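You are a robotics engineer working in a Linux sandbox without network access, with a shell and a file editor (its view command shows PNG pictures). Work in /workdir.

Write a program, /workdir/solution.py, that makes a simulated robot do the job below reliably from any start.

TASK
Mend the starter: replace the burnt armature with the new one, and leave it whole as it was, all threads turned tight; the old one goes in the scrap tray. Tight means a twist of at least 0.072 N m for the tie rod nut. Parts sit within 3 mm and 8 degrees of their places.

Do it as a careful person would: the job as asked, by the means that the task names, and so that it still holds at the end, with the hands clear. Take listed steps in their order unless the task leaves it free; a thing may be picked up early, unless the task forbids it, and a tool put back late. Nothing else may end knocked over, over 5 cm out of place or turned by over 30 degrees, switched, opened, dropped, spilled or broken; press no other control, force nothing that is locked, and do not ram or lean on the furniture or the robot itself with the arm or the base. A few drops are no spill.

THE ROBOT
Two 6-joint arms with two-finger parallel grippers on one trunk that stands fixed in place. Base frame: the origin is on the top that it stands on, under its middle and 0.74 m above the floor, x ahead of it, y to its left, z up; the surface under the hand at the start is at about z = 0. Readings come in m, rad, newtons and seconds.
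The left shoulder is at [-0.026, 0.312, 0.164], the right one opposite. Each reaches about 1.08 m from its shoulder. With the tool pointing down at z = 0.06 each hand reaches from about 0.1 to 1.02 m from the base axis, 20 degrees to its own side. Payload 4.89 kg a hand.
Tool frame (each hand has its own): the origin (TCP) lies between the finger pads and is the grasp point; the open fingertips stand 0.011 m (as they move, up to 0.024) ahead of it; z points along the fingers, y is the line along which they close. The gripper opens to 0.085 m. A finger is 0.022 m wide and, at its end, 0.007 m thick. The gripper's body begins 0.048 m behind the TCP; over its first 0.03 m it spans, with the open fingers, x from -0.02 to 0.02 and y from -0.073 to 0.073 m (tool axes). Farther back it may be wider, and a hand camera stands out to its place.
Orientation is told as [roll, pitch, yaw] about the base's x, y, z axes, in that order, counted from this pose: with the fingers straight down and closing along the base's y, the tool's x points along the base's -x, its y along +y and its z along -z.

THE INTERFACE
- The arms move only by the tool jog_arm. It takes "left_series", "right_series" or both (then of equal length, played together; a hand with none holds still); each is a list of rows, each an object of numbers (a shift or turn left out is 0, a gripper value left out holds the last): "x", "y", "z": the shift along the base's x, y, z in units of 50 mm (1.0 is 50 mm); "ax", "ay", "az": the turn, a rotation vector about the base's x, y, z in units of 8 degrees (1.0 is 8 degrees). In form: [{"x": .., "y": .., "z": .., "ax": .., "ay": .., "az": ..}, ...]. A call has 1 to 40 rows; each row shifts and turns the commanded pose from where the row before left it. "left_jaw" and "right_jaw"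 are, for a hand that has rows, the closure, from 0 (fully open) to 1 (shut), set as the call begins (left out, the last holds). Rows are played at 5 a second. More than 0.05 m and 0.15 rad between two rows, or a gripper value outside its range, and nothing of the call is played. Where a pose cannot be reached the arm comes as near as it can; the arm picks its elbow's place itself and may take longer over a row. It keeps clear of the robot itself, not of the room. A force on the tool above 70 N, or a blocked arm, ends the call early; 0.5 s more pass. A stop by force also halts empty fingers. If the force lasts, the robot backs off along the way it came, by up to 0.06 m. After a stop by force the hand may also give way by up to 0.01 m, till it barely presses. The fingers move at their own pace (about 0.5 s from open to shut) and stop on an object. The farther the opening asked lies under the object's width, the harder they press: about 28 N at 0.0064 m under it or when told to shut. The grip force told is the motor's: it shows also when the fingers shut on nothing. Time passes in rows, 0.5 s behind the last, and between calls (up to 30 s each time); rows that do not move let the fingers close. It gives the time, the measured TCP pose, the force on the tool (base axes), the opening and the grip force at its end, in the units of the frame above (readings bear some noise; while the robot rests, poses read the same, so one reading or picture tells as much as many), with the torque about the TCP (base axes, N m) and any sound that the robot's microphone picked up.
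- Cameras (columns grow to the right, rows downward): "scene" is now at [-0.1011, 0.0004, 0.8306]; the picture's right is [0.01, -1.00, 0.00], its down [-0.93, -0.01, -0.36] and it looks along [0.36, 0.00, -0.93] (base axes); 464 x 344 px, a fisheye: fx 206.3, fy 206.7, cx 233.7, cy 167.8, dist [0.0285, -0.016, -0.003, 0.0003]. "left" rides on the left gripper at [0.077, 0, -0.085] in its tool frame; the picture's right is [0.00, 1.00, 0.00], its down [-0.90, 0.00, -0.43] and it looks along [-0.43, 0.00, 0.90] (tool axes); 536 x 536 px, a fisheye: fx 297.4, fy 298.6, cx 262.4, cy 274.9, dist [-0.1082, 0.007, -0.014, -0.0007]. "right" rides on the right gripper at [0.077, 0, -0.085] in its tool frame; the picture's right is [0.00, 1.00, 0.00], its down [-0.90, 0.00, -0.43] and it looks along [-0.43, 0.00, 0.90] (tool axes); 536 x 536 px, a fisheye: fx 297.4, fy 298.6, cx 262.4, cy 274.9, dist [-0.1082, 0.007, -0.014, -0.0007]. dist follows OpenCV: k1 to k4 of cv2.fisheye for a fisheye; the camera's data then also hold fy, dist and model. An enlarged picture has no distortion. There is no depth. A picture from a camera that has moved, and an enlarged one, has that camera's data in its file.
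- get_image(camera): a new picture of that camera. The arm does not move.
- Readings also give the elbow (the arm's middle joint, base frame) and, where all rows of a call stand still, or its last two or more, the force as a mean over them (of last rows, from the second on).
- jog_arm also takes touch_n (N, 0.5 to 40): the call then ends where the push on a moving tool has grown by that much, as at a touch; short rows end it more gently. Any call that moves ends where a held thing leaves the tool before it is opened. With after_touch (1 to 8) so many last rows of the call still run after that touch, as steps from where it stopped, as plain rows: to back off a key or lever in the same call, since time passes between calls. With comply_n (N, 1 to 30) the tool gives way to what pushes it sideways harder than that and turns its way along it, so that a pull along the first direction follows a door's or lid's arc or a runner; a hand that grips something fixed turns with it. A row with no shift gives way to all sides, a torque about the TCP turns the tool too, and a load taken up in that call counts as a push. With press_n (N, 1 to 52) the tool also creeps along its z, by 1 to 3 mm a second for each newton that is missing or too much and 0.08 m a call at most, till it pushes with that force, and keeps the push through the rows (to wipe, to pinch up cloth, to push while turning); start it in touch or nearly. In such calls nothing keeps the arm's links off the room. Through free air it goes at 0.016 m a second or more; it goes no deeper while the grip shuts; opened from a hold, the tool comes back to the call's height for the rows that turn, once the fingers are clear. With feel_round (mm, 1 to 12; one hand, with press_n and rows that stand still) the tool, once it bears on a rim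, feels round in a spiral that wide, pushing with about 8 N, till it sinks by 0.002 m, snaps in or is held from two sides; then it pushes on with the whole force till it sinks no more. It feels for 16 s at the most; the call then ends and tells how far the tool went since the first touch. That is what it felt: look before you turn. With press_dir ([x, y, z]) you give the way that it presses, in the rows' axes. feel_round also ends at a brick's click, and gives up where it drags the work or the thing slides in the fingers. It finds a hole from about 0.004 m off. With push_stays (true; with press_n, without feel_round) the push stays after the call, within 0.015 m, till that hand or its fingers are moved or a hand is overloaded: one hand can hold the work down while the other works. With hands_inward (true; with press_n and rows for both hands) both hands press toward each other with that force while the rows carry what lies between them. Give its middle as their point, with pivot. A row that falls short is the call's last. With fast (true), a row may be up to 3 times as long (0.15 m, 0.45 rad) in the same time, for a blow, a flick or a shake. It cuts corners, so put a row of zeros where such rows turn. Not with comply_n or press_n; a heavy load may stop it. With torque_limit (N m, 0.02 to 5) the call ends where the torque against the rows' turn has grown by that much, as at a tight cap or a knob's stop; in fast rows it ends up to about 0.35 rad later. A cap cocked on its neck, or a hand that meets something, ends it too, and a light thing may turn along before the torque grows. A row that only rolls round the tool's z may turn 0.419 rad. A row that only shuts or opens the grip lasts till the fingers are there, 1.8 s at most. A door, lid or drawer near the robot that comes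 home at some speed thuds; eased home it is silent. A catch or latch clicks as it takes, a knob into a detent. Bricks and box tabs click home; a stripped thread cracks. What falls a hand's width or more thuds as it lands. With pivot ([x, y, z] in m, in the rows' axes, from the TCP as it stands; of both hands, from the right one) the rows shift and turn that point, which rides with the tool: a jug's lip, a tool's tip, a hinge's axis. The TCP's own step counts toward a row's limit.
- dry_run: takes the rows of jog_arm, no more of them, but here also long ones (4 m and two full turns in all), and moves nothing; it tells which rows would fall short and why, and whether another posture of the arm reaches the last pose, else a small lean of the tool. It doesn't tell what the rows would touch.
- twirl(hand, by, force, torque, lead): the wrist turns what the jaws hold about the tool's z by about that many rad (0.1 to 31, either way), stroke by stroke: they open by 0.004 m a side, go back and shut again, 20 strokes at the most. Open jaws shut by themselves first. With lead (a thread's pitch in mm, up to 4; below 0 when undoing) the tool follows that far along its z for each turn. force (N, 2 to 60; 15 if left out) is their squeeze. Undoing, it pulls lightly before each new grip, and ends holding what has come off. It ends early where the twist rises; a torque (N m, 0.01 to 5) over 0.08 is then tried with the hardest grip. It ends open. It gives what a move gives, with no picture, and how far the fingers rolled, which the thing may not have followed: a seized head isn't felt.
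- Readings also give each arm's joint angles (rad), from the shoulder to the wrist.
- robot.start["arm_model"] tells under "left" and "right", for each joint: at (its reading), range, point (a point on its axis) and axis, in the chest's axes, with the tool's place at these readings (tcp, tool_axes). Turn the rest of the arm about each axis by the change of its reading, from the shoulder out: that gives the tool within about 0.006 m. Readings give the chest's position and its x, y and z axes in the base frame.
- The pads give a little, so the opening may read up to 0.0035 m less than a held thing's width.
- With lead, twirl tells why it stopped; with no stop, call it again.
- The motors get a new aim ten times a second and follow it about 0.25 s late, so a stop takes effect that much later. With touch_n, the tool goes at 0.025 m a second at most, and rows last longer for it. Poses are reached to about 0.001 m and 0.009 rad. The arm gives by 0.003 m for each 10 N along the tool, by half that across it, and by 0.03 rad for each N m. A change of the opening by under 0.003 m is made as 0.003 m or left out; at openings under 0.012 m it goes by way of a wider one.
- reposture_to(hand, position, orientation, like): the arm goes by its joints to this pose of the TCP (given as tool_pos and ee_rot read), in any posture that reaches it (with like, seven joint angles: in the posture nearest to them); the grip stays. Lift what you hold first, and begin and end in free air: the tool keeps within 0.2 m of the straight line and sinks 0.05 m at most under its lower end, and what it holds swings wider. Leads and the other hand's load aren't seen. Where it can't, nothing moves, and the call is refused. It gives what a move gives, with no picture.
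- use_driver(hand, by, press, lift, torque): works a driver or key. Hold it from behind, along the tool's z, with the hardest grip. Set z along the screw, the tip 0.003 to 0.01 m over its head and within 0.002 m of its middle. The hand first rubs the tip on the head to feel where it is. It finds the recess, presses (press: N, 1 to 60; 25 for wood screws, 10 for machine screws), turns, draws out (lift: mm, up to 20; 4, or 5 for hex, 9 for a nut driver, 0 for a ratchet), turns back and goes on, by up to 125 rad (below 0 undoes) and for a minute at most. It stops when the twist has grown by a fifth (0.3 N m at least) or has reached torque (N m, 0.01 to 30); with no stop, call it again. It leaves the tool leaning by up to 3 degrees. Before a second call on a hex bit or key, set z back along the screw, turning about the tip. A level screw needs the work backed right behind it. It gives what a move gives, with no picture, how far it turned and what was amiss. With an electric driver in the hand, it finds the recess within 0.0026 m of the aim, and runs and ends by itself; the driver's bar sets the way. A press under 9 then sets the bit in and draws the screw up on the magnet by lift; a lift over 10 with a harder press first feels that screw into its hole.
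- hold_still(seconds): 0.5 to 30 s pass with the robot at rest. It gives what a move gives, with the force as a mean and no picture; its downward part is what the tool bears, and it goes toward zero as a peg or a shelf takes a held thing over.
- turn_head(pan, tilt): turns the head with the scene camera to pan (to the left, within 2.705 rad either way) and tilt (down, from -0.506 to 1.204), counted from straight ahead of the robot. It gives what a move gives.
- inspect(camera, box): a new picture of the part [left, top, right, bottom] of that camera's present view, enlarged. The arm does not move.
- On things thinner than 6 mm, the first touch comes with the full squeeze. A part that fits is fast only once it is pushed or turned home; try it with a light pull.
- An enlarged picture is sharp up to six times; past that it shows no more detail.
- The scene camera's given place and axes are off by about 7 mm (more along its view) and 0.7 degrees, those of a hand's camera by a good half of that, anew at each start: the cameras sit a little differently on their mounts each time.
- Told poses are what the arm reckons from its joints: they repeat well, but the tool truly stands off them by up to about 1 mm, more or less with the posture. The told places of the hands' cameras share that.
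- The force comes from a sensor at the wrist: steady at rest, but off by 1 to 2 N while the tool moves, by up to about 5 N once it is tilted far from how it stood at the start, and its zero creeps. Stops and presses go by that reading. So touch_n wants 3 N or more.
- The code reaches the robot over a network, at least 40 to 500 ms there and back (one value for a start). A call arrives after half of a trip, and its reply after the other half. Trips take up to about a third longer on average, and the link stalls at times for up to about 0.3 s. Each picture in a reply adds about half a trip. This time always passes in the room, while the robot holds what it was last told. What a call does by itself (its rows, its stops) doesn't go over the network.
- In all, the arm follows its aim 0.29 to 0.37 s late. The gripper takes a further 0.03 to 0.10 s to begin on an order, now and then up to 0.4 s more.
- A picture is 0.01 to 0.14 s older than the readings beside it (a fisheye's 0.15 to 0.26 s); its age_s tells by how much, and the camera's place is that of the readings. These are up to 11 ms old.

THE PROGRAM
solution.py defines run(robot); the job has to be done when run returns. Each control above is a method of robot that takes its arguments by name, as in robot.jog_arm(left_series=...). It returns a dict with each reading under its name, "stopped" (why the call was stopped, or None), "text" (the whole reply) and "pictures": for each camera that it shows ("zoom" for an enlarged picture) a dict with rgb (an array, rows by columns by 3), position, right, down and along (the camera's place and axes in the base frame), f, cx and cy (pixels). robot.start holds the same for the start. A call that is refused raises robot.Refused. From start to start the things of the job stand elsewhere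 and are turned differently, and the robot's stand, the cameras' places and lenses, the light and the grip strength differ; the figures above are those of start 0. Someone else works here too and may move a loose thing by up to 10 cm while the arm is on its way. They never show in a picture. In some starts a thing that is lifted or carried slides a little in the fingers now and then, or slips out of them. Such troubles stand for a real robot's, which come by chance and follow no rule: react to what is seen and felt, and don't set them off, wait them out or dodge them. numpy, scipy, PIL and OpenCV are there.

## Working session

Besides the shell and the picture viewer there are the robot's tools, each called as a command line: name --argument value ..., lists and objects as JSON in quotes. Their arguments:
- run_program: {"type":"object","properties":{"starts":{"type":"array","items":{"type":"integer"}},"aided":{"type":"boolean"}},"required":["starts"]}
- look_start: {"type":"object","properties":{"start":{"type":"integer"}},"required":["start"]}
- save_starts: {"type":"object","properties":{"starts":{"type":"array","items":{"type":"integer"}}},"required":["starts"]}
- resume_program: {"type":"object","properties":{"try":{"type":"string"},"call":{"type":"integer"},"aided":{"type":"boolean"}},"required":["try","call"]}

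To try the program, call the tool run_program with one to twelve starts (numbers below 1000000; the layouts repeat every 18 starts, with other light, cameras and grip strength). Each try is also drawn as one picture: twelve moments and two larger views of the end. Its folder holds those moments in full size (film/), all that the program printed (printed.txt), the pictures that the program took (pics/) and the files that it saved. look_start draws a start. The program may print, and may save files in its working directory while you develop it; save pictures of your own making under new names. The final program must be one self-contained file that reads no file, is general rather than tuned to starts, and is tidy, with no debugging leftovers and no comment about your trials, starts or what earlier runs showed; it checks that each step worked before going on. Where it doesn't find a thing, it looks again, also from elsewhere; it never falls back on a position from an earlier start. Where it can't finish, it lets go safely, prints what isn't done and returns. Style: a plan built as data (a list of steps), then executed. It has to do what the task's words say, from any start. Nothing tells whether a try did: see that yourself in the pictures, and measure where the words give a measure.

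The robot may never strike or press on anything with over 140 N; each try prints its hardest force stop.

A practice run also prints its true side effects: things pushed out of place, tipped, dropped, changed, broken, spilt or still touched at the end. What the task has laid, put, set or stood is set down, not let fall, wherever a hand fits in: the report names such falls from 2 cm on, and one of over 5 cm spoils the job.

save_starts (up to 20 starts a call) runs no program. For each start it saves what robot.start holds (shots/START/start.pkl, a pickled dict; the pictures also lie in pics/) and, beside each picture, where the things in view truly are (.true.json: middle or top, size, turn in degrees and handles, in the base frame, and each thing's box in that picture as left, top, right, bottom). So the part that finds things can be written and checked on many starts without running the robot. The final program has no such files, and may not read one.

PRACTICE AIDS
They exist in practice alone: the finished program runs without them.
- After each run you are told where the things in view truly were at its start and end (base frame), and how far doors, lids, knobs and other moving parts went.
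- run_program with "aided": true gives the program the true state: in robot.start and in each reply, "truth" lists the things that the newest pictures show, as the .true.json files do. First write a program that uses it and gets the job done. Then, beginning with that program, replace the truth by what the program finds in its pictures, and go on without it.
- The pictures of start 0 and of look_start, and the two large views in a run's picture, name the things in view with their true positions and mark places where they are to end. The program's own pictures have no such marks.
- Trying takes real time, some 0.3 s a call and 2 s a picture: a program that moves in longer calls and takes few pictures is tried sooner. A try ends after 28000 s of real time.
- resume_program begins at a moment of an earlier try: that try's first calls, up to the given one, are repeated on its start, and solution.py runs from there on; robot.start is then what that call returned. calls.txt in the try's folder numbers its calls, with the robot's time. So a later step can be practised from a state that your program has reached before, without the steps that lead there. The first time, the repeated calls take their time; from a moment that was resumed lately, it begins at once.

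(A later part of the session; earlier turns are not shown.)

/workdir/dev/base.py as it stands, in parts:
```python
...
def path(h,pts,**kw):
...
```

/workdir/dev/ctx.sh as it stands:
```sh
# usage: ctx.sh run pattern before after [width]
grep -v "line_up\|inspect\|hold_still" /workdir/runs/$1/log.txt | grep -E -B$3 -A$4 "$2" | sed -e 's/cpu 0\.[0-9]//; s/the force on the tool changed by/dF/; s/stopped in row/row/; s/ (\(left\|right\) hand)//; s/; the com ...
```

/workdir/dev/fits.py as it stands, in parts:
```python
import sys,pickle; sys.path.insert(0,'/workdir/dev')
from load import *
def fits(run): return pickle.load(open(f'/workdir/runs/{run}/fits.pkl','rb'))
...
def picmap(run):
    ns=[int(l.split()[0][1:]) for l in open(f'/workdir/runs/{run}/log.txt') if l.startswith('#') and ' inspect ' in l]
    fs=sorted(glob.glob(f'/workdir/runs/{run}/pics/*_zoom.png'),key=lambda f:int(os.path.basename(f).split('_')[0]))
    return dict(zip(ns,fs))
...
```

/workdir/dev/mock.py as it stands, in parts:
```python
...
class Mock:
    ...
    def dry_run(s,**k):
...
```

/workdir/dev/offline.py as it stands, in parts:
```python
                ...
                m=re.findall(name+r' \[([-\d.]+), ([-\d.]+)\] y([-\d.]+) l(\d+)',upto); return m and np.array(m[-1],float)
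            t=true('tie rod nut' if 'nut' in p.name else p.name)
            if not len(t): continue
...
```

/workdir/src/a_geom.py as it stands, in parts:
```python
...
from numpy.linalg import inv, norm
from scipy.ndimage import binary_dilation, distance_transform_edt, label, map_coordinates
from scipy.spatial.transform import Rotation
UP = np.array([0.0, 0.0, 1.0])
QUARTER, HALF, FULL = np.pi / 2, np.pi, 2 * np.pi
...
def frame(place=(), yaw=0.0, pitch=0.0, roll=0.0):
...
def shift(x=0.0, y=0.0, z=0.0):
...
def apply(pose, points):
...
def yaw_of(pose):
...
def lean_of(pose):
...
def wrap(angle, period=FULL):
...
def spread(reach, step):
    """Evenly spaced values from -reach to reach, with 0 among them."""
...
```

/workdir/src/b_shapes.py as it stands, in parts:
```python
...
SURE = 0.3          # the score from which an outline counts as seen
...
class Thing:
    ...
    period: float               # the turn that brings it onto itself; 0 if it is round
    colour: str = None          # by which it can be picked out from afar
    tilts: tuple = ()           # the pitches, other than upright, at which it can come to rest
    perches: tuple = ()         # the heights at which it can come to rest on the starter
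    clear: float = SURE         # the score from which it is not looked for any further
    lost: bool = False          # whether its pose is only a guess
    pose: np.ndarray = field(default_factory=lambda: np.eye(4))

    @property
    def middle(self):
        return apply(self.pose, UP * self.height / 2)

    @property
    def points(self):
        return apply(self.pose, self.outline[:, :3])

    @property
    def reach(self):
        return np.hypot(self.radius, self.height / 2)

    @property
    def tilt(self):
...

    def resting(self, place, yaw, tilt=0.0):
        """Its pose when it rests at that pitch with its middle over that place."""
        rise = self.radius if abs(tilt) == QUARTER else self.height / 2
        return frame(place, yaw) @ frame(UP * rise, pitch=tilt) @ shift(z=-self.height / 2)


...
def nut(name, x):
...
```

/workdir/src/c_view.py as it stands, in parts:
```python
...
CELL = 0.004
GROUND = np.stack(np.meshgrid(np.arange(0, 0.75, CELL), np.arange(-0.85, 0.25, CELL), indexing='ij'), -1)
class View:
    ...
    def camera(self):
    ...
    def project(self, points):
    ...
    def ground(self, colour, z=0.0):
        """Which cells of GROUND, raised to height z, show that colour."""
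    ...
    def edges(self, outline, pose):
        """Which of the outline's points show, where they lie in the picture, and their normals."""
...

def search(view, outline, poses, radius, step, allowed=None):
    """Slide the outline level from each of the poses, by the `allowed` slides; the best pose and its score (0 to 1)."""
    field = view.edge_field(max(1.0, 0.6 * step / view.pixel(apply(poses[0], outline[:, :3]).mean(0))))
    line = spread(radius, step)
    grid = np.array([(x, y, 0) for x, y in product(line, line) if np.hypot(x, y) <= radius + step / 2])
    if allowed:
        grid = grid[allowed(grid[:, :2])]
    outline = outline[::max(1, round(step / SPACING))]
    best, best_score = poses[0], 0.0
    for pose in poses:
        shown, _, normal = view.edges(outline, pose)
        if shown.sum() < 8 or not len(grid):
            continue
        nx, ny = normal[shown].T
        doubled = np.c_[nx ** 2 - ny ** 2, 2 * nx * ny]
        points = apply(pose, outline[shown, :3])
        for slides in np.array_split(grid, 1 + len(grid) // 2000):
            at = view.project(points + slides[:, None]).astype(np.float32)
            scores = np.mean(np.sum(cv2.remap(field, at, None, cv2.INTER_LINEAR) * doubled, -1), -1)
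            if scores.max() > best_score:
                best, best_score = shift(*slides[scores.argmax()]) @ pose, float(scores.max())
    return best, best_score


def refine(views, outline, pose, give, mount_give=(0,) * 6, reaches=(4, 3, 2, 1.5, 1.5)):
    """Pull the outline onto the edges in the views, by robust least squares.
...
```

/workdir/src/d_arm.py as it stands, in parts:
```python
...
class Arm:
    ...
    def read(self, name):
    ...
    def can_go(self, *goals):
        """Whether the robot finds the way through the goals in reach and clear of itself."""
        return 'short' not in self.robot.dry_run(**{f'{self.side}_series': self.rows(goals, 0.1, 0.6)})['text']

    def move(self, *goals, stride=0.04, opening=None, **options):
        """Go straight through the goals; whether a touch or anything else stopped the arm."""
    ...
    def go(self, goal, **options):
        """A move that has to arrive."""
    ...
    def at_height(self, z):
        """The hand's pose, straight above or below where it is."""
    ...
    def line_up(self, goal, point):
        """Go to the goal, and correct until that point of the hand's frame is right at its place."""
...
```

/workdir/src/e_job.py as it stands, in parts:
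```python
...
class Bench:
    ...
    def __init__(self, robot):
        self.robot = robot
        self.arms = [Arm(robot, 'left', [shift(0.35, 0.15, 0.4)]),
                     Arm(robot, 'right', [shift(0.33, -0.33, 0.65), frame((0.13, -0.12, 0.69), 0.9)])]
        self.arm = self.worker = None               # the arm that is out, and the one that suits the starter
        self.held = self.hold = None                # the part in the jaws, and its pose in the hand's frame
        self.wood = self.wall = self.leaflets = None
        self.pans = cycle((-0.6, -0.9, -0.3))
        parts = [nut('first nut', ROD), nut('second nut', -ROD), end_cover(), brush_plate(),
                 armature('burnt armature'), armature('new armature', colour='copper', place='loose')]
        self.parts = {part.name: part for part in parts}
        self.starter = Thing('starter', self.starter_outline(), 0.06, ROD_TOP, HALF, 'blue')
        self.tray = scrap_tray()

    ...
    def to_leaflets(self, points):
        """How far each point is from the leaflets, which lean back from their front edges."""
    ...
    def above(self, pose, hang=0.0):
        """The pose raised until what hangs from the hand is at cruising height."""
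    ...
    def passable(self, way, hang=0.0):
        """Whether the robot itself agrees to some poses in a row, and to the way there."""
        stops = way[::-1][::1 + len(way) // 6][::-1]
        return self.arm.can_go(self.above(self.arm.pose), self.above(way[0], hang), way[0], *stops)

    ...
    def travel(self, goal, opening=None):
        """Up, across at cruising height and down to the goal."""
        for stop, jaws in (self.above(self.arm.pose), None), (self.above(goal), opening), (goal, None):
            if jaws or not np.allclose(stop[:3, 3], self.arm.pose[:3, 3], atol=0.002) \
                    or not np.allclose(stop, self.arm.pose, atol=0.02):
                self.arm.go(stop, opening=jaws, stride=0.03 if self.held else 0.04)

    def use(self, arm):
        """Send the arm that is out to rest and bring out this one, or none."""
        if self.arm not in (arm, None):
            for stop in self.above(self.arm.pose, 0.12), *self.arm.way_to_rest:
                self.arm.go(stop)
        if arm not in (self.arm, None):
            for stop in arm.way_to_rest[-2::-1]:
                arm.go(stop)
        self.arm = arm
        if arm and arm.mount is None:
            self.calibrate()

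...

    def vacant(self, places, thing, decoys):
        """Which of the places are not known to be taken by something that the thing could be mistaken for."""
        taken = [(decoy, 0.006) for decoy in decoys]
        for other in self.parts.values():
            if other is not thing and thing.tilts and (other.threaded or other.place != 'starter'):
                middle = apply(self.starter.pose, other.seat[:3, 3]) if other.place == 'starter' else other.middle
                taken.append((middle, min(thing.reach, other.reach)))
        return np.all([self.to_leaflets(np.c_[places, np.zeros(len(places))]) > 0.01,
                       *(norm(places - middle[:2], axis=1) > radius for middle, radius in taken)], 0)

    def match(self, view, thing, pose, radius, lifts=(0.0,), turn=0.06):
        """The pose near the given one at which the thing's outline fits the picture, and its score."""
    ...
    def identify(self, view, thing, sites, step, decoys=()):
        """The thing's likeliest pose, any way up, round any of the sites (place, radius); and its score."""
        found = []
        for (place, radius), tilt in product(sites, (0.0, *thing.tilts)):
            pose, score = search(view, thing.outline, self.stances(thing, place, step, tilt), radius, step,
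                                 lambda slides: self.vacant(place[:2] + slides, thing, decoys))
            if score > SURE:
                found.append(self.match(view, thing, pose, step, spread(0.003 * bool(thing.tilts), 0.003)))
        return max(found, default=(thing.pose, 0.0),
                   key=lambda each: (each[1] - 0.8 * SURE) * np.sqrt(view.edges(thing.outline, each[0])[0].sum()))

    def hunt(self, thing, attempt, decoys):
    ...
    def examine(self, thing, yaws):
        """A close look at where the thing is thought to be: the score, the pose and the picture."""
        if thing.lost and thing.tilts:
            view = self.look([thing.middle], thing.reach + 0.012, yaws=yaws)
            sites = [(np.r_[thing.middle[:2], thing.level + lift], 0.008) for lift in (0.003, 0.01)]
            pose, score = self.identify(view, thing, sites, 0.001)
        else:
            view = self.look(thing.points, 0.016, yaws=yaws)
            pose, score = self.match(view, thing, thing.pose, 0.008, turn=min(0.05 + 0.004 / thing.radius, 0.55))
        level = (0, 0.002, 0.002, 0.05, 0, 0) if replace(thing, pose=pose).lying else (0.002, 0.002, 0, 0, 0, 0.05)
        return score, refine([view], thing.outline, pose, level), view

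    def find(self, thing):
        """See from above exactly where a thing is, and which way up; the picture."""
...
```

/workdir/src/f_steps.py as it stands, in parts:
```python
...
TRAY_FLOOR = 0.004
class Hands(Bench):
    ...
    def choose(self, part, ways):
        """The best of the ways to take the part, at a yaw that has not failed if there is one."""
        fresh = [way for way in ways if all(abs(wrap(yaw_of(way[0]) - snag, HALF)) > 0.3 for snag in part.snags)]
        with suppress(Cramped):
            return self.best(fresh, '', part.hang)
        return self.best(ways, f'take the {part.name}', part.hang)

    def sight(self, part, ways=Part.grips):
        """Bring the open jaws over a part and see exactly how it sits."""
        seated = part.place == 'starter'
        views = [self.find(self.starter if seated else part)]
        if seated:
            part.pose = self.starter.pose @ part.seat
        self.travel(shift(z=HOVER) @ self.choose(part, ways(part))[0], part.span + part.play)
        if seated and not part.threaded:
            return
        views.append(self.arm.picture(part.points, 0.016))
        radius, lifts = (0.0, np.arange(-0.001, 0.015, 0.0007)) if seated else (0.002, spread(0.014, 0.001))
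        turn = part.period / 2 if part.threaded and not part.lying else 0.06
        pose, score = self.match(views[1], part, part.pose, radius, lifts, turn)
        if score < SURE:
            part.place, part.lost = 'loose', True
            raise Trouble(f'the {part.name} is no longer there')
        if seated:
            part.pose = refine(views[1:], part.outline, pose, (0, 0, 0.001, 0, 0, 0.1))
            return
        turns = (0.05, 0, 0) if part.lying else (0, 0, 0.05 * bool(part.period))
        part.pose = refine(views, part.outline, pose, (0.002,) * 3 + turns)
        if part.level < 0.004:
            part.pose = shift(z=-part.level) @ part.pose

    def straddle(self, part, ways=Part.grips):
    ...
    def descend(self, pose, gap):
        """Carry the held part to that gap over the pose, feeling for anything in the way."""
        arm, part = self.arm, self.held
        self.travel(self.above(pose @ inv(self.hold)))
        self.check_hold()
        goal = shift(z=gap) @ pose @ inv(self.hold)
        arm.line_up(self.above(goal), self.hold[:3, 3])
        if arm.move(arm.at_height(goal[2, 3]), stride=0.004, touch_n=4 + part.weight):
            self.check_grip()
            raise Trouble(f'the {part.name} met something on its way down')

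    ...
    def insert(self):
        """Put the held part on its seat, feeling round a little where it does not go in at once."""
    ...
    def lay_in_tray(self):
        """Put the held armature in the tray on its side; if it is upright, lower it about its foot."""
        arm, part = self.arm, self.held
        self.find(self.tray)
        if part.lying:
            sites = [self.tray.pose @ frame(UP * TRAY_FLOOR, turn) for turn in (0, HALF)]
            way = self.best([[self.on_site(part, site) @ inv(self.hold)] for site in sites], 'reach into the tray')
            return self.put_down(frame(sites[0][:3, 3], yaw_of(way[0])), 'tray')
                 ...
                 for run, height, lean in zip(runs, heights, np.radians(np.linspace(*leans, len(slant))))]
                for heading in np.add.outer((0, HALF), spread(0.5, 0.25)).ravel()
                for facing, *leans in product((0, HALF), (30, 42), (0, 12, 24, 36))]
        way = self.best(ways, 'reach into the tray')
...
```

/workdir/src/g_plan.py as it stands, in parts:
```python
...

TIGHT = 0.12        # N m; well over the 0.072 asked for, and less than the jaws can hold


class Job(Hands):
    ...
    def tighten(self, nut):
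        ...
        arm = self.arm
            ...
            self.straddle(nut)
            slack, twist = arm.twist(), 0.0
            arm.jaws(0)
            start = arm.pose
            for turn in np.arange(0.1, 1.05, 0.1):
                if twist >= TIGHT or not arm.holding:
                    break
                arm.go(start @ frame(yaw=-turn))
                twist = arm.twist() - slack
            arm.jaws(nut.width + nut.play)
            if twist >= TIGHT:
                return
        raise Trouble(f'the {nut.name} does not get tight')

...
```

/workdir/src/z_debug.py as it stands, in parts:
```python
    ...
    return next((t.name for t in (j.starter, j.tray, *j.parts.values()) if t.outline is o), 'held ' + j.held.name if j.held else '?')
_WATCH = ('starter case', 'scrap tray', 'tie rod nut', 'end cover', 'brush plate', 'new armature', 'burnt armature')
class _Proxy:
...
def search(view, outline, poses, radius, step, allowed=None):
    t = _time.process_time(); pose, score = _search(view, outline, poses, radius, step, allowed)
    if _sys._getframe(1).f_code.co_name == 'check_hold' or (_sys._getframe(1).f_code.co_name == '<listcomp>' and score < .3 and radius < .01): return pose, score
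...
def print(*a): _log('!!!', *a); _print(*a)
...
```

```bash
cd /workdir; bash dev/ctx.sh 017_start9 "STEP scrap" 0 500 150 | grep -v "search\|DRY\|travel<sight\|travel<look\|release\|refine held" > /tmp/x.txt;  awk '/^#524/{p=1} /STEP fit/{exit} p' /tmp/x.txt | sed -n 3,44p; echo ......; awk '/^#360/{p=1} /^#401/{exit} p' /tmp/x.txt | tail -22
```

```text
   TRUE burnt arm [.286, -.381] y159.0 l93 z0.189
   refine scrap tray [279.0 -461.0 0.0 y85.6 l0.0]  
#530 t1251 travel<descend<put_down n25 [265.8 -413.4 232.4 y-94.3 l0.2] F[1.4, -0.6, -3.8] w0.0396 g28.8
   TRUE burnt arm [.265, -.416] y-18.0 l93 z0.184
   TRUE burnt arm [.266, -.416] y-18.0 l93 z0.184
   HOLD [54.3 0.0 -18.6 y-0.0 l90.1] -> [55.5 0.4 -14.4 y-0.0 l96.5]
   TRUE burnt arm [.259, -.383] y12.0 l86 z0.185
#535 t1264 descend<put_down<lay_in_tray n40,=9.4 [260.1 -383.7 81.3 y-94.5 l6.7] F[.7, -0.4, -0.8] w0.0396 g28.4 STOP row 40: dF as much as was asked;
   TRUE burnt arm [.26, -.383] y12.0 l86 z0.033
!!! scrap: the burnt arm met something on its way down
#537 t1270 recover n16 [259.6 -384.0 233.0 y-94.5 l6.7] F[.4, -0.3, -4.6] w0.0396 g28.3
   TRUE burnt arm [.26, -.384] y12.0 l86 z0.184
   TRUE burnt arm [.192, -.155] y11.0 l93 z0.19
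#543 t1278 travel<descend<put_down n7 [156.0 -82.2 233.8 y-18.9 l6.5] F[.9, -0.1, -3.5] w0.0396 g29.1
   TRUE burnt arm [.156, -.082] y86.0 l87 z0.185
   TRUE burnt arm [.156, -.082] y86.0 l87 z0.184
#547 t1290 descend<put_down n40,=9.4 [156.5 -83.3 76.5 y-18.9 l6.5] F[.8, -0.4, -3.2] w0.0392 g27.5
   TRUE burnt arm [.156, -.083] y66.0 l91 z0.028
#548 t1292 descend<put_down n4,=9.4 [156.0 -83.2 61.9 y-18.9 l6.5] F[1.0, 0.0, -3.3] w0.0392 g27.7
   TRUE burnt arm [.156, -.083] y65.0 l91 z0.013
#549 t1298 lower<put_down n36,=9.4 [156.3 -82.9 43.2 y-18.9 l6.5] F[1.5, -0.4, -1.1] w0.0392 g27.7 STOP row 24: dF as much as was asked; the commanded
   TRUE burnt arm [.156, -.083] y71.0 l90 z-.004
   TRUE burnt arm [.156, -.082] y72.0 l90 z-.004
   refine scrap tray [280.4 -462.5 0.0 y85.6 l0.0]  
   refine burnt arm [207.8 -99.2 20.0 y-18.5 l90.0]  
   refine burnt arm [207.9 -99.4 21.3 y-18.5 l90.0]  
#566 t1325 straddle<take<scrap n12,=5 [156.7 -82.1 38.9 y-18.4 l0.1] F[1.0, -0.5, 1.4] w0.0576 g0.1
#567 t1328 jaws<grasp<take<scrap n3,ft_jaw=0.628 [156.6 -81.7 39.0 y-18.4 l0.1] F[1.3, -0.2, 1.5] w0.0396 g28.5
   TRUE burnt arm [.156, -.081] y72.0 l90 z-.004
#568 t1336 grasp<take<scrap n40,=10.4 [156.7 -81.7 198.2 y-18.4 l0.3] F[1.1, -0.6, -3.7] w0.0396 g28.9
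   TRUE burnt arm [.156, -.081] y72.0 l90 z0.155
#569 t1339 grasp<take<scrap n9,=10.4 [156.5 -81.4 234.5 y-18.4 l0.3] F[1.0, -0.2, -4.0] w0.0396 g29.0
   TRUE burnt arm [.156, -.081] y72.0 l90 z0.191
   TRUE burnt arm [.287, -.383] y175.0 l90 z0.196
   refine scrap tray [278.7 -461.1 0.0 y85.6 l0.0]  
#575 t1352 travel<descend<put_down n25 [266.7 -413.5 234.3 y-94.2 l0.2] F[1.2, -0.3, -3.7] w0.0396 g29.0
   TRUE burnt arm [.267, -.413] y-4.0 l90 z0.191
   TRUE burnt arm [.267, -.412] y-4.0 l90 z0.19
#579 t1364 descend<put_down<lay_in_tray n40,=9.4 [266.9 -412.6 73.1 y-94.2 l0.1] F[1.1, -0.1, -3.7] w0.0396 g28.5
   TRUE burnt arm [.267, -.412] y-4.0 l90 z0.03
#580 t1366 descend<put_down<lay_in_tray n3,=9.4 [266.8 -412.9 65.4 y-94.2 l0.3] F[1.4, -0.6, -2.6] w0.0396 g28.9 STOP row 3: dF as much as was asked; 
   TRUE burnt arm [.267, -.413] y27.0 l83 z0.016
......
#360 t945 descend<put_down n34,=9.4 [303.4 -146.0 132.2 y-54.1 l0.3] F[-0.2, -0.5, -4.1] w0.022 g22.8
   TRUE burnt arm [.301, -.143] y-50.0 l6 z0.015
#361 t950 lower<put_down n34,=9.4 [303.6 -146.7 115.0 y-54.1 l0.3] F[.4, -0.6, -0.9] w0.022 g23.0 STOP row 23: dF as much as was asked; the commanded 
   TRUE burnt arm [.301, -.144] y-50.0 l6 z-.002
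   TRUE burnt arm [.345, -.195] y-137.0 l90 z-.004
   refine scrap tray [280.2 -462.9 0.0 y85.6 l0.0]  
   refine burnt arm [296.2 -136.9 0.0 y-54.0 l0.0]  
   refine burnt arm [307.7 -155.1 17.0 y-47.2 l90.0]  
   refine burnt arm [308.6 -155.8 20.4 y-47.4 l90.0]  
#387 t988 straddle<take<scrap n12,=5 [338.7 -188.3 35.8 y-47.5 l29.7] F[.0, -2.7, 1.3] w0.0583 g0.0
#392 t994 jaws<grasp<take<scrap n3,ft_jaw=0.628 [339.7 -189.0 35.9 y-47.5 l29.7] F[.2, -2.4, 1.2] w0.0396 g29.1
#393 t1004 grasp<take<scrap n40,=10.4 [339.6 -189.2 192.2 y-47.5 l29.6] F[.3, -2.5, -4.3] w0.0396 g29.0
   TRUE burnt arm [.345, -.195] y-137.0 l90 z0.152
#394 t1006 grasp<take<scrap n10,=10.4 [339.5 -188.7 230.7 y-47.5 l29.6] F[.6, -2.5, -4.5] w0.0396 g28.4
   TRUE burnt arm [.345, -.195] y-137.0 l90 z0.191
   TRUE burnt arm [.345, -.195] y-137.0 l90 z0.194
   TRUE burnt arm [.286, -.384] y-74.0 l123 z0.166
   refine scrap tray [278.7 -461.1 0.0 y85.7 l0.0]  
!!! scrap: the left arm has no room to reach into the tray
```

```bash
cd /workdir; cat dev/ins.py | head -30; python3 dev/ins.py 017 | cut -c1-260; bash dev/ctx.sh 017_start1 "no longer there" 9 2 150 | grep -v DRY;  bash dev/ctx.sh 017_start9 "no longer there" 9 2 150| grep -v DRY
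```

```text
import re,glob,sys
for f in sorted(glob.glob('/workdir/runs/01[2-9]*/log.txt')+glob.glob('/workdir/runs/0[2-9]*/log.txt')):
    if len(sys.argv)>1 and not any(a in f for a in sys.argv[1:]): continue
    out=[];step=''
    for l in open(f):
        if l.startswith('=== STEP'): step=l[9:].strip()
        if ' lower<insert' in l and 'STOP' in l:
            m=re.search(r'\[([-\d.]+) ([-\d.]+) ([-\d.]+) y([-\d.]+)',l)
            k=re.sub(r".*\['(...).*",r'\1',step)
            if not out or out[-1][0]!=k: out.append([k,round(float(m[4])/90),[]])
            out[-1][2].append(round(float(m[3])))
    print(f.split('/')[3],' | '.join('%s%+d %s'%(k,y,','.join(map(str,z))) for k,y,z in out))
017_start1 new-1 124 | bru-1 118 | end-1 150,134 | fir-1 160 | sec-1 161
017_start13 new-1 123 | bru+1 118 | end-1 149,133 | fir-1 167,168,167,167,167,166,167,167,167,167,167,167,167,163,166,166,165,166,167,166,160 | sec-1 161
017_start14 new-1 123 | bru+1 119 | end-1 134 | fir-1 161 | sec-1 167,167,167,167,166,166,166,167,167,167,167,167,166,164,167,161
017_start17 new-1 124 | bru-1 119 | end-1 134 | fir-1 162 | sec-1 160
017_start2 new-1 124 | bru+1 118 | end-1 134 | fir-1 161 | sec-1 160
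017_start3 new-1 124 | bru-1 118 | end-1 134 | fir-1 160 | sec-1 160
017_start6 new-1 123 | bru-1 118 | end-1 134
017_start9 new-1 124 | bru-1 118 | end-1 135 | fir-1 161 | sec-1 163
   refine starter [304.0 -285.0 0.0 y89.6 l0.0]  
#323 t940 travel<look<examine n6 [349.2 -168.8 185.5 y-52.1 l0.5] F[-0.8, -0.4, 1.1] w0.0364 g0.2
   search ring r8 [299.5 -105.9 0.0 y-142.0 l0.0] score 0.75 
   refine ring [299.4 -106.0 0.0 y-142.0 l0.0]  
#327 t946 travel<sight<take n13,ft_jaw=0.106 [299.6 -106.4 180.6 y-142.1 l0.2] F[.2, -0.5, 1.1] w0.0765 g0.0
#328 t948 travel<sight<take n4 [299.4 -106.7 59.8 y-142.0 l0.3] F[-0.4, -0.6, 0.4] w0.0765 g0.0
   TRUE ring [.26, -.054] y38.0 l0 z0.0
   TRUE ring [.239, -.027] y37.0 l0 z0.0
   search ring r2 [298.0 -106.7 13.0 y-146.1 l0.0] score 0.01 
!!! fit: the ring is no longer there
#332 t954 jaws<recover n3,ft_jaw=0.0 [299.5 -106.8 59.8 y-142.0 l0.4] F[-0.2, -0.4, 0.5] w0.0853 g0.0
#333 t958 recover n13 [299.1 -106.2 180.9 y-142.0 l0.4] F[-0.4, -0.1, 0.0] w0.0853 g0.0
   refine starter [304.3 -284.9 0.0 y89.6 l0.0]  
#729 t1644 travel<look<examine n4 [226.4 -275.6 185.5 y-65.4 l0.1] F[1.7, -1.0, 0.6] w0.07 g0.1
   search end cover r8 [192.7 -202.7 0.0 y114.7 l0.0] score 0.71 
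   refine end cover [192.6 -202.7 0.0 y114.7 l0.0]  
#733 t1647 travel<sight<take n3,ft_jaw=0.0 [192.9 -202.5 181.2 y-65.0 l0.2] F[1.9, -1.2, 0.7] w0.0851 g0.0
#734 t1649 travel<sight<take n3 [192.8 -202.7 63.2 y-65.5 l0.4] F[1.8, -1.1, 1.1] w0.0851 g0.1
   TRUE end cover [.182, -.162] y-66.0 l0 z0.0
   TRUE end cover [.18, -.153] y-63.0 l0 z0.0
   search end cover r2 [192.6 -204.8 0.0 y115.9 l0.0] score 0.02 
!!! fit: the end cover is no longer there
#738 t1654 jaws<recover n3,ft_jaw=0.0 [192.8 -202.8 63.2 y-65.5 l0.3] F[1.7, -0.7, 1.1] w0.0851 g0.1
#739 t1658 recover n12 [191.8 -203.0 181.3 y-65.5 l0.2] F[1.6, -0.9, 0.3] w0.0851 g0.0
```

```bash
cd /workdir; for r in 13:first 14:second; do f=runs/017_start${r%:*}/log.txt; awk "/STEP run_down \[.${r#*:}/{p=1} /twirl/{if(p)exit} p" $f | grep "TRUE\|lower<\|jaws<grasp\|refine\|!!!\|straddle<take" | grep -v "line_up" | sed -e 's/tie rod nut/nut/g; s/jog_arm.*ouch_n=[0-9.]*//; s/ F\[.*//; s/jog_arm.*jaw=1.0//; s/end cover[^;]*;//; s/brush plate[^;]*;//; s/new armature[^;]*;//' | cut -c1-110 | awk 'NR<=24 || /!!!/{k=1; if(/!!!/)m=NR} NR<=24 || (m && NR<m+26)'; echo; done
```

```text
   refine first nut [251.0 -212.9 0.0 y-61.4 l0.0]  
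   refine starter [354.9 -233.8 0.0 y89.9 l0.0]  
   refine first nut [251.0 -212.8 0.0 y-54.3 l0.0]  
   refine first nut [252.4 -214.3 -3.6 y-61.8 l0.0]  
#494 t1160 straddle<take<fit  [252.5 -214.3 26.3 y-61.8 l0.0]
#495 t1161 jaws<grasp<take<fit  [252.5 -214.2 26.2 y-61.8 l0.0]
   TRUE nut [0.252, -0.213] y-122.0 l0 z0.0
   TRUE nut [0.251, -0.213] y-122.0 l0 z0.156
   TRUE nut [0.356, -0.193] y-150.0 l1 z0.157
   TRUE nut [0.355, -0.193] y-150.0 l1 z0.157
   TRUE nut [0.355, -0.193] y-150.0 l1 z0.145
#503 t1179 lower<insert<fit  [355.3 -194.9 167.3 y-89.7 l0.4]
   TRUE nut [0.355, -0.193] y-150.0 l1 z0.141
   TRUE nut [0.355, -0.193] y-150.0 l1 z0.144
   TRUE nut [0.356, -0.192] y-150.0 l1 z0.145
#508 t1185 lower<insert<fit  [356.1 -194.5 167.5 y-89.7 l0.4]
   TRUE nut [0.356, -0.193] y-150.0 l1 z0.141
   TRUE nut [0.356, -0.193] y-150.0 l1 z0.145
   TRUE nut [0.355, -0.192] y-150.0 l1 z0.145
#513 t1191 lower<insert<fit  [354.8 -194.4 167.1 y-89.7 l0.4]
   TRUE nut [0.354, -0.192] y-150.0 l1 z0.145
#516 t1196 lower<insert<fit  [354.2 -193.6 167.2 y-89.7 l0.4]
   TRUE nut [0.354, -0.192] y-150.0 l1 z0.141
   TRUE nut [0.354, -0.193] y-150.0 l1 z0.145
!!! run_down: the first nut does not go home
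   TRUE nut [0.357, -0.194] y-150.0 l0 z0.145
   TRUE nut [0.356, -0.194] y-150.0 l0 z0.157
   TRUE nut [0.347, -0.193] y-114.0 l0 z0.161
   TRUE nut [0.299, -0.129] y-114.0 l0 z0.157
   TRUE nut [0.298, -0.128] y-114.0 l0 z0.158
   TRUE nut [0.299, -0.128] y-114.0 l0 z0.157
   TRUE nut [0.298, -0.128] y-114.0 l0 z0.157
   TRUE nut [0.299, -0.129] y-114.0 l0 z0.02
#583 t1292 lower<put_down<set_aside  [300.1 -130.3 26.4 y-53.4 l0.1]
   TRUE nut [0.299, -0.129] y-114.0 l0 z0.0
   refine first nut [299.1 -129.0 0.0 y-67.9 l0.0]  
   refine starter [355.1 -234.7 0.0 y90.0 l0.0]  
   refine first nut [299.1 -128.8 0.0 y-67.9 l0.0]  
   refine first nut [299.8 -129.9 -2.6 y-53.7 l0.0]  
#606 t1321 straddle<take<fit  [299.7 -129.7 26.6 y-54.1 l0.4]
#607 t1323 jaws<grasp<take<fit  [299.7 -129.6 26.5 y-54.1 l0.4]
   TRUE nut [0.299, -0.129] y-114.0 l0 z0.156
   TRUE nut [0.355, -0.195] y-150.0 l0 z0.157
   TRUE nut [0.355, -0.194] y-150.0 l0 z0.157
#618 t1344 lower<insert<fit  [355.2 -196.0 165.6 y-89.8 l0.3]
   TRUE nut [0.355, -0.195] y-150.0 l0 z0.139
   TRUE nut [0.356, -0.195] y-150.0 l0 z0.146
#621 t1349 lower<insert<fit  [355.7 -196.2 165.4 y-89.8 l0.3]
   TRUE nut [0.356, -0.195] y-150.0 l0 z0.139
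#624 t1354 lower<insert<fit  [355.4 -195.4 166.4 y-89.8 l0.3]

   refine second nut [348.5 -93.9 0.0 y-47.2 l0.0]  
   refine starter [355.2 -233.3 0.0 y89.6 l0.0]  
   refine second nut [348.4 -93.9 0.0 y-47.3 l0.0]  
   refine second nut [349.2 -95.3 -4.1 y-47.6 l0.0]  
#555 t1380 straddle<take<fit  [349.4 -95.2 26.0 y-47.7 l0.5]
#557 t1383 jaws<grasp<take<fit  [349.4 -95.2 26.1 y-47.7 l0.5]
   TRUE nut [0.348, -0.094] y-48.0 l1 z0.0
   TRUE nut [0.348, -0.093] y-48.0 l1 z0.156
   TRUE nut [0.354, -0.271] y-90.0 l0 z0.157
   TRUE nut [0.355, -0.271] y-90.0 l0 z0.157
   TRUE nut [0.355, -0.27] y-90.0 l0 z0.158
   TRUE nut [0.356, -0.271] y-90.0 l0 z0.158
   TRUE nut [0.355, -0.27] y-90.0 l0 z0.145
#569 t1405 lower<insert<fit  [355.2 -272.5 166.7 y-90.2 l0.1]
   TRUE nut [0.355, -0.27] y-90.0 l0 z0.141
   TRUE nut [0.355, -0.27] y-90.0 l0 z0.146
   TRUE nut [0.356, -0.27] y-90.0 l0 z0.145
#573 t1410 lower<insert<fit  [356.2 -272.2 166.8 y-90.2 l0.1]
   TRUE nut [0.356, -0.27] y-90.0 l0 z0.141
#577 t1416 lower<insert<fit  [355.0 -271.9 167.0 y-90.3 l0.1]
   TRUE nut [0.354, -0.269] y-90.0 l0 z0.145
#581 t1422 lower<insert<fit  [354.3 -271.2 167.0 y-90.2 l0.1]
   TRUE nut [0.354, -0.269] y-90.0 l0 z0.141
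   TRUE end cover [0.355, -0.234] y-90.0 l3 z0.104
!!! run_down: the second nut does not go home
   TRUE nut [0.357, -0.271] y-90.0 l0 z0.158
   TRUE nut [0.385, -0.191] y-51.0 l0 z0.163
   TRUE nut [0.335, -0.128] y-51.0 l0 z0.158
   TRUE nut [0.334, -0.128] y-51.0 l0 z0.021
#635 t1508 lower<put_down<set_aside  [336.2 -129.6 25.8 y-50.9 l0.3]
   TRUE nut [0.335, -0.128] y-51.0 l0 z0.0
   refine second nut [335.3 -128.0 0.0 y-51.0 l0.0]  
   refine starter [355.3 -233.4 0.0 y89.6 l0.0]  
   refine second nut [335.2 -127.8 0.0 y-58.2 l0.0]  
   refine second nut [334.6 -127.0 0.9 y-51.0 l0.0]  
#657 t1535 straddle<take<fit  [335.1 -127.4 26.3 y-51.1 l0.3]
#661 t1540 jaws<grasp<take<fit  [334.3 -126.9 26.7 y-51.1 l0.4]
   TRUE nut [0.335, -0.128] y-51.0 l0 z0.156
   TRUE nut [0.355, -0.273] y-90.0 l0 z0.157
   TRUE nut [0.356, -0.273] y-90.0 l0 z0.157
   TRUE nut [0.356, -0.273] y-90.0 l0 z0.145
#669 t1558 lower<insert<fit  [354.4 -272.6 160.6 y-90.1 l0.3]
   TRUE nut [0.355, -0.273] y-90.0 l0 z0.134
   refine starter [355.3 -233.6 0.0 y89.6 l0.0]  
   refine second nut [355.0 -272.6 133.9 y90.3 l0.0]  
```

```bash
cd /workdir; cat > dev/bias.py <<'E'
# errors (mm, along the hand's x,y) of the overhead and the hover estimates against the truth
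import sys,re; sys.path.insert(0,'/workdir/dev')
from fits import *
name=sys.argv[1]; key='tie rod nut' if name=='nut' else 'starter case' if name=='starter' else name
for run in sys.argv[2:]:
    LOG=open(f'/workdir/runs/{run}/log.txt').read(); out=[]; last=None
    for f in fits(run):
        if f['kind']!='refine' or name not in f['name'] or f['name'].startswith('held'): continue
        n=f['n'][-1]; upto=LOG[:LOG.index('\n#',LOG.index(f'#{n} t'))]
        m=np.array(re.findall(key+r' \[([-\d.]+), ([-\d.]+)\] y([-\d.]+) l(\d+) z([-\d.]+)',upto),float)
        p=f['pose']
        if name!='starter':
            if p[2,3]>.05 or lean_of(p)>.3: continue
            m=m[(norm(m[:,:2]-p[:2,3],axis=1)<.006)&(m[:,4]<.01)]
        if not len(m): continue
        e=1e3*(p[:2,3]-m[-1,:2])@f['hand'][:2,:2]
        if name=='starter':
            if f['by']!='calibrate': out.append('%.1f,%.1f'%tuple(e))
        elif f['by']=='sight': out.append('o(%.1f %.1f)>h(%.1f %.1f z%.1f)#%d'%(*last,*e,1e3*(p[2,3]-m[-1,4]),n))
        last=e
    print(run[4:],' '.join(out))
E
R=$(ls runs | grep "^01[67]"); python3 dev/bias.py nut $R | cut -c1-200; python3 dev/bias.py starter $(ls runs | grep ^017) | cut -c1-220
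```

```text
start10 o(-0.2 -0.4)>h(0.2 -0.4 z-1.5)#419 o(-0.2 -0.1)>h(0.8 -0.1 z-2.1)#494
start15 
start18 o(0.2 -0.1)>h(-0.2 0.1 z-1.2)#478 o(-0.5 -0.1)>h(-0.5 -0.1 z-0.8)#567
start22 o(0.2 -0.5)>h(0.8 1.1 z-0.5)#488 o(0.9 0.2)>h(0.8 -0.1 z-0.6)#559
start23 o(-0.3 0.1)>h(0.2 0.5 z-1.9)#557 o(-0.4 0.6)>h(-1.0 0.8 z0.7)#646 o(-0.6 0.4)>h(-0.4 0.5 z-0.4)#687
start26 o(-2.6 0.8)>h(-1.3 0.1 z-1.2)#657 o(-2.5 1.0)>h(0.7 2.1 z-1.7)#758
start29 o(-0.4 1.9)>h(-1.1 -1.5 z-1.1)#426 o(-1.1 1.3)>h(-3.1 0.3 z3.1)#497 o(-0.3 1.6)>h(-0.4 1.1 z0.4)#614
start34 o(-0.2 0.8)>h(-0.0 0.3 z-1.9)#429 o(-0.4 0.3)>h(-0.8 -0.2 z-0.3)#444 o(-0.4 0.0)>h(-2.5 -0.2 z2.3)#460 o(-0.6 0.3)>h(-2.1 -0.1 z1.5)#477 o(-0.3 0.4)>h(0.1 -0.0 z-1.4)#493 o(0.4 0.2)>h(-1.2 -0.
start1 o(0.1 -0.0)>h(0.9 -0.5 z-2.0)#447 o(-1.0 -0.4)>h(1.1 -1.2 z-2.5)#545
start13 o(-0.2 0.1)>h(1.9 0.3 z-3.6)#490 o(-0.2 0.2)>h(1.1 0.4 z-2.6)#602 o(0.4 -0.2)>h(1.7 -0.1 z-2.4)#712
start14 o(0.1 -0.5)>h(0.6 0.2 z-1.2)#458 o(0.9 1.1)>h(2.5 0.7 z-4.1)#550 o(-0.1 0.3)>h(-1.0 0.2 z0.9)#654
start17 o(0.8 -1.1)>h(1.6 -0.6 z-1.5)#430 o(-0.5 -0.5)>h(0.3 -0.3 z-1.3)#522
start2 o(0.2 0.1)>h(0.2 -0.1 z-0.0)#518 o(-0.4 0.3)>h(0.0 -0.9 z-1.0)#617
start3 o(0.6 0.6)>h(-0.1 -0.9 z0.9)#412 o(0.7 0.0)>h(0.9 0.4 z-1.3)#504
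start6 o(0.8 0.2)>h(-1.3 0.5 z1.8)#398
start9 o(0.1 -0.3)>h(0.2 0.5 z0.5)#802 o(0.2 -0.3)>h(2.3 0.7 z-2.3)#888
start1 0.1,-0.8 -0.0,-0.7 -0.1,-0.6 -0.2,-0.6 -0.1,-1.1 0.0,-0.6 0.3,-1.0 -0.1,-0.8 0.2,-1.0 0.1,-0.8 -0.0,-1.0 0.2,-1.1 0.1,-0.8 0.0,-0.9 0.2,-0.9 -0.0,-0.8 -0.1,-0.7 -0.2,-1.1 0.3,-1.1 0.6,-1.1 0.8,-1.2 -1.0,-0.2 -0.6,
start13 -0.4,-0.1 -0.3,-0.0 -0.3,0.1 -0.4,0.1 -0.2,-0.3 0.4,-0.3 -0.5,0.0 0.0,-0.5 -0.2,0.0 -0.2,-0.2 -0.3,-0.3 -0.4,-0.2 -0.2,-0.1 -0.6,-0.2 -0.2,-0.3 -1.2,-0.1 -0.3,0.1 -0.2,-0.2 -1.4,-0.0 -1.5,0.0 -0.5,-0.2 -0.7,-0.2 
start14 -0.7,0.6 -0.2,0.4 -0.9,0.6 -0.2,0.3 -0.2,0.5 0.6,0.1 0.1,0.3 0.6,0.4 0.0,0.3 0.2,0.4 -0.0,0.2 0.3,0.1 0.3,0.2 0.6,0.3 -0.2,0.2 0.5,0.4 0.7,0.5 -0.3,0.3 -0.6,0.5 -0.5,0.3 -0.7,0.2 -0.6,0.3 -0.4,0.3 0.2,0.3 0.5,0.3
start17 0.2,-0.3 -0.5,-0.4 -0.4,-0.4 -0.5,-0.7 -0.4,-0.9 0.3,-0.7 -0.2,-0.9 0.2,-1.0 0.2,-0.8 -0.3,-0.6 -0.0,-0.6 0.1,-0.9 0.4,-0.6 -0.2,-0.8 0.2,-0.7 0.2,-0.6 -0.2,-0.7 0.0,-0.8 0.7,-0.9 0.7,-0.8 -0.1,0.1 -0.3,0.0 -0.1,
start2 -0.4,-0.0 -0.5,0.2 -0.6,-0.1 -0.6,-0.2 -0.5,-0.2 -0.5,-0.2 -0.4,-0.2 -0.5,-0.2 -0.5,-0.3 -0.6,-0.3 -0.5,-0.3 -0.3,-0.2 -0.4,-0.3 -0.4,0.1 -0.4,-0.1 -0.4,-0.1 -0.8,-0.1 -0.1,-0.3 -0.1,-0.2 -0.0,-0.0 0.0,-0.2 -0.0,-
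start3 0.8,0.3 0.8,0.5 0.5,0.3 0.5,0.4 0.4,0.3 0.5,0.2 0.6,0.1 0.5,0.1 0.3,0.3 0.4,0.1 0.1,0.3 0.7,0.1 0.7,0.2 -0.3,0.4 -0.6,0.3 0.3,0.3 0.3,0.3 1.2,0.2 0.7,0.3 1.0,0.3 1.2,0.4 1.0,0.2 1.2,0.2 1.2,0.1 0.9,0.1 1.3,0.4 1.1
start6 -0.2,0.2 -1.0,0.4 -0.5,0.6 -0.5,0.1 0.4,0.1 0.6,-0.1 0.7,-0.0 0.6,-0.2 0.4,-0.1 0.3,0.0 0.4,-0.4 0.5,-0.3 0.5,-0.2 0.6,-0.0 -0.2,0.1 0.7,-0.3 -0.2,-0.1 0.6,-0.2 0.7,-0.1 -0.3,-0.3 0.7,-0.1 0.7,0.0
start9 -0.1,-0.1 -0.1,0.0 -0.3,0.0 -0.2,-0.2 -0.2,-0.3 -0.4,0.1 -0.5,0.1 -0.4,-0.4 -0.1,-0.5 -0.2,-0.5 -0.3,-0.3 -0.1,-0.4 -0.1,-0.7 -0.1,-0.3 0.0,-0.5 -0.2,-0.6 -0.1,-0.5 -0.3,-0.6 -0.3,-0.5 -0.4,-0.5 -0.5,-0.5 -0.3,-0.
```

```bash
cd /workdir; cp -r src src_v17; python3 - <<'E'
def edit(path,*pairs):
    s=open(path).read()
    for a,b in pairs:
        assert s.count(a)==1,(path,a,s.count(a))
        s=s.replace(a,b)
    open(path,'w').write(s)
edit('src/a_geom.py',("label, map_coordinates","label, map_coordinates, uniform_filter"))
edit('src/b_shapes.py',('''    def resting(self, place, yaw, tilt=0.0):''','''    @property
    def freedom(self):
        """How far a rough pose of it may be off while it rests at its level, along and about its own axes."""
        return (0, 0.002, 0.002, 0.05, 0, 0) if self.lying else (0.002, 0.002, 0, 0, 0, 0.05 * bool(self.period))

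    def resting(self, place, yaw, tilt=0.0):'''))
edit('src/c_view.py',
('''def search(view, outline, poses, radius, step, allowed=None):
    """Slide the outline level from each of the poses, by the `allowed` slides; the best pose and its score (0 to 1)."""''',
'''def search(view, outline, poses, radius, step, odds=None):
    """Slide the outline level from each of the poses; the best pose and its score (0 to 1). `odds` weighs the slides."""'''),
('''    if allowed:
        grid = grid[allowed(grid[:, :2])]
''','''    weights = odds(grid) if odds else np.ones(len(grid))
'''),
('''    best, best_score = poses[0], 0.0
''','''    best, best_score, best_worth = poses[0], 0.0, 0.0
'''),
('''        if shown.sum() < 8 or not len(grid):''','''        if shown.sum() < 8:'''),
('''        for slides in np.array_split(grid, 1 + len(grid) // 2000):
            at = view.project(points + slides[:, None]).astype(np.float32)
            scores = np.mean(np.sum(cv2.remap(field, at, None, cv2.INTER_LINEAR) * doubled, -1), -1)
            if scores.max() > best_score:
                best, best_score = shift(*slides[scores.argmax()]) @ pose, float(scores.max())
''','''        seen = (cv2.remap(field, view.project(points + slides[:, None]).astype(np.float32), None, cv2.INTER_LINEAR)
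                for slides in np.array_split(grid, 1 + len(grid) // 2000))
        scores = np.concatenate([np.mean(np.sum(edges * doubled, -1), -1) for edges in seen])
        k = np.argmax(scores * weights)
        if scores[k] * weights[k] > best_worth:
            best, best_score, best_worth = shift(*grid[k]) @ pose, float(scores[k]), scores[k] * weights[k]
'''))
edit('src/d_arm.py',
('''        return 'short' not in self.robot.dry_run(**{f'{self.side}_series': self.rows(goals, 0.1, 0.6)})['text']
''','''        ways = (self.rows(goals, 0.04 * coarse, 0.13 * coarse) for coarse in (1, 1.5, 2, 3, 5, 10))
        rows = next(rows for rows in ways if len(rows) <= 40)
        return 'short' not in self.robot.dry_run(**{f'{self.side}_series': rows})['text']
'''))
edit('src/e_job.py',
('''        self.pans = cycle''','''        self.dead_ends = []                         # poses that the arm set out for and did not get to
        self.pans = cycle'''),
('''        stops = way[::-1][::1 + len(way) // 6][::-1]
''','''        if any(np.allclose(way[0][:2], end[:2], atol=0.02) for end in self.dead_ends[-3:]):
            return False
        stops = way[::-1][::1 + len(way) // 6][::-1]
'''),
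('''        for stop, jaws in (self.above(self.arm.pose), None), (self.above(goal), opening), (goal, None):
''','''        self.dead_ends.append(goal)
        for stop, jaws in (self.above(self.arm.pose), None), (self.above(goal), opening), (goal, None):
'''),
('''stride=0.03 if self.held else 0.04)
''','''stride=0.03 if self.held else 0.04)
        self.dead_ends.pop()
'''),
('''    def vacant(self, places, thing, decoys):
        """Which of the places are not known to be taken by something that the thing could be mistaken for."""
''','''    def footing(self, view, thing, places):
        """Less than 1 for a small thing at places low down and off the wood, where bolts and holes look like it."""
        wood = uniform_filter(view.ground('wood').astype(float), 9)
        share = map_coordinates(wood, (places[:, :2] - GROUND[0, 0]).T / CELL, order=1)
        return np.where((places[:, 2] < 0.05) & (thing.reach < 0.015), np.minimum(0.55 + 0.7 * share, 1), 1)

    def odds(self, view, thing, places, decoys):
        """How likely the thing is at each of the places: more so near where it was, and not where others are."""
'''),
('''        return np.all([self.to_leaflets(np.c_[places, np.zeros(len(places))]) > 0.01,
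                       *(norm(places - middle[:2], axis=1) > radius for middle, radius in taken)], 0)
''','''        vacant = np.all([self.to_leaflets(places * (1, 1, 0)) > 0.01,
                         *(norm((places - middle)[:, :2], axis=1) > radius for middle, radius in taken)], 0)
        return vacant * self.footing(view, thing, places) / (1 + 2 * norm((places - thing.middle)[:, :2], axis=1))
'''),
('''                                 lambda slides: self.vacant(place[:2] + slides, thing, decoys))
            if score > SURE:
                found.append(self.match(view, thing, pose, step, spread(0.003 * bool(thing.tilts), 0.003)))
        return max(found, default=(thing.pose, 0.0),
                   key=lambda each: (each[1] - 0.8 * SURE) * np.sqrt(view.edges(thing.outline, each[0])[0].sum()))
''','''                                 lambda slides: self.odds(view, thing, place + slides, decoys))
            if score > SURE:
                odds = self.odds(view, thing, apply(pose, [UP * thing.height / 2]), decoys)[0]
                pose, score = self.match(view, thing, pose, step, spread(0.003 * bool(thing.tilts), 0.003))
                worth = (odds * score - 0.7 * SURE) * np.sqrt(view.edges(thing.outline, pose)[0].sum())
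                found.append((worth, pose, score))
        return max(found, key=lambda each: each[0])[1:]
'''),
('''        found = []
''','''        found = [(-np.inf, thing.pose, 0.0)]
'''),
('''        level = (0, 0.002, 0.002, 0.05, 0, 0) if replace(thing, pose=pose).lying else (0.002, 0.002, 0, 0, 0, 0.05)
        return score, refine([view], thing.outline, pose, level), view
''','''        seen = replace(thing, pose=pose)
        score *= self.footing(view, thing, seen.middle[None])[0]
        return score, refine([view], thing.outline, pose, seen.freedom), view
'''))
edit('src/f_steps.py',
('''        """The best of the ways to take the part, at a yaw that has not failed if there is one."""
        fresh = [way for way in ways if all(abs(wrap(yaw_of(way[0]) - snag, HALF)) > 0.3 for snag in part.snags)]
        with suppress(Cramped):
            return self.best(fresh, '', part.hang)
''','''        """The best of the ways to take the part; if possible at a yaw that has not failed, and a flat one as before."""
        fresh = [way for way in ways if all(abs(wrap(yaw_of(way[0]) - snag, HALF)) > 0.3 for snag in part.snags)]
        square = [way for way in fresh if part.period >= QUARTER and abs(way[0][:3, 1] @ part.pose[:3, 1]) > 0.9]
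        for some in square, fresh:
            with suppress(Cramped):
                return self.best(some, '', part.hang)
'''),
('''        turns = (0.05, 0, 0) if part.lying else (0, 0, 0.05 * bool(part.period))
        part.pose = refine(views, part.outline, pose, (0.002,) * 3 + turns)
        if part.level < 0.004:
            part.pose = shift(z=-part.level) @ part.pose
''','''        # Along this line of sight, the part is where the view from above crosses it, or else right on the bench.
        seen = replace(part, pose=pose)
        ray = seen.middle - views[1].camera[:3, 3]
        ray /= ray[2]
        rise = (part.middle - seen.middle)[:2] @ ray[:2] / (ray[:2] @ ray[:2] + 0.02)
        rise = rise if seen.level + rise > 0.004 else -seen.level
        part.pose = refine(views, part.outline, shift(*rise * ray) @ pose, part.freedom)
'''),
('''        arm.line_up(self.above(goal), self.hold[:3, 3])
        if arm.move(arm.at_height(goal[2, 3]), stride=0.004, touch_n=4 + part.weight):''',
'''        arm.line_up(self.above(goal), self.hold[:3, 3])
        if arm.move(goal, stride=0.004, touch_n=4 + part.weight):'''),
('''            sites = [self.tray.pose @ frame(UP * TRAY_FLOOR, turn) for turn in (0, HALF)]
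''','''            sites = [self.tray.pose @ frame(UP * TRAY_FLOOR, heading) for heading in headings]
'''),
('''        self.find(self.tray)
        if part.lying:
''','''        self.find(self.tray)
        headings = np.add.outer((0, HALF), spread(0.5, 0.25)).ravel()
        if part.lying:
'''),
('''                for heading in np.add.outer((0, HALF), spread(0.5, 0.25)).ravel()
                for facing, *leans in product((0, HALF), (30, 42), (0, 12, 24, 36))]''',
'''                for heading, facing, *leans in product(headings, (0, HALF), (30, 42), (0, 12, 24, 36))]'''))
edit('src/g_plan.py',
('''TIGHT = 0.12        # N m; well over the 0.072 asked for, and less than the jaws can hold
''','''FIRM = 0.12         # N m; the twist that the nuts are given, well over the 0.072 asked for
TIGHT = 0.085       # N m; the least that will do where the hexagon begins to prise the jaws apart
'''),
('''            slack, twist = arm.twist(), 0.0
            arm.jaws(0)
            start = arm.pose
            for turn in np.arange(0.1, 1.05, 0.1):
                if twist >= TIGHT or not arm.holding:
                    break
                arm.go(start @ frame(yaw=-turn))
                twist = arm.twist() - slack
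            arm.jaws(nut.width + nut.play)
            if twist >= TIGHT:
                return
''','''            slack, twist, tight = arm.twist(), 0.0, False
            arm.jaws(0)
            start = arm.pose
            for turn in np.arange(0.1, 1.05, 0.1):
                if tight or not arm.holding:
                    break
                arm.go(start @ frame(yaw=-turn))
                twist = max(twist, arm.twist() - slack)
                tight = twist >= (TIGHT if arm.read('grip_width') > nut.width + 0.0006 else FIRM)
            arm.jaws(nut.width + nut.play)
            if tight:
                return
'''))
edit('src/z_debug.py',("def search(view, outline, poses, radius, step, allowed=None):","def search(view, outline, poses, radius, step, odds=None):"),("radius, step, allowed)","radius, step, odds)"))
E
bash build.sh; grep -n "allowed\|vacant\|def search" dev/*.py | head
```

```text
1476 solution.py
dev/mock.py:67:    def search(view,outline,poses,*a):
```

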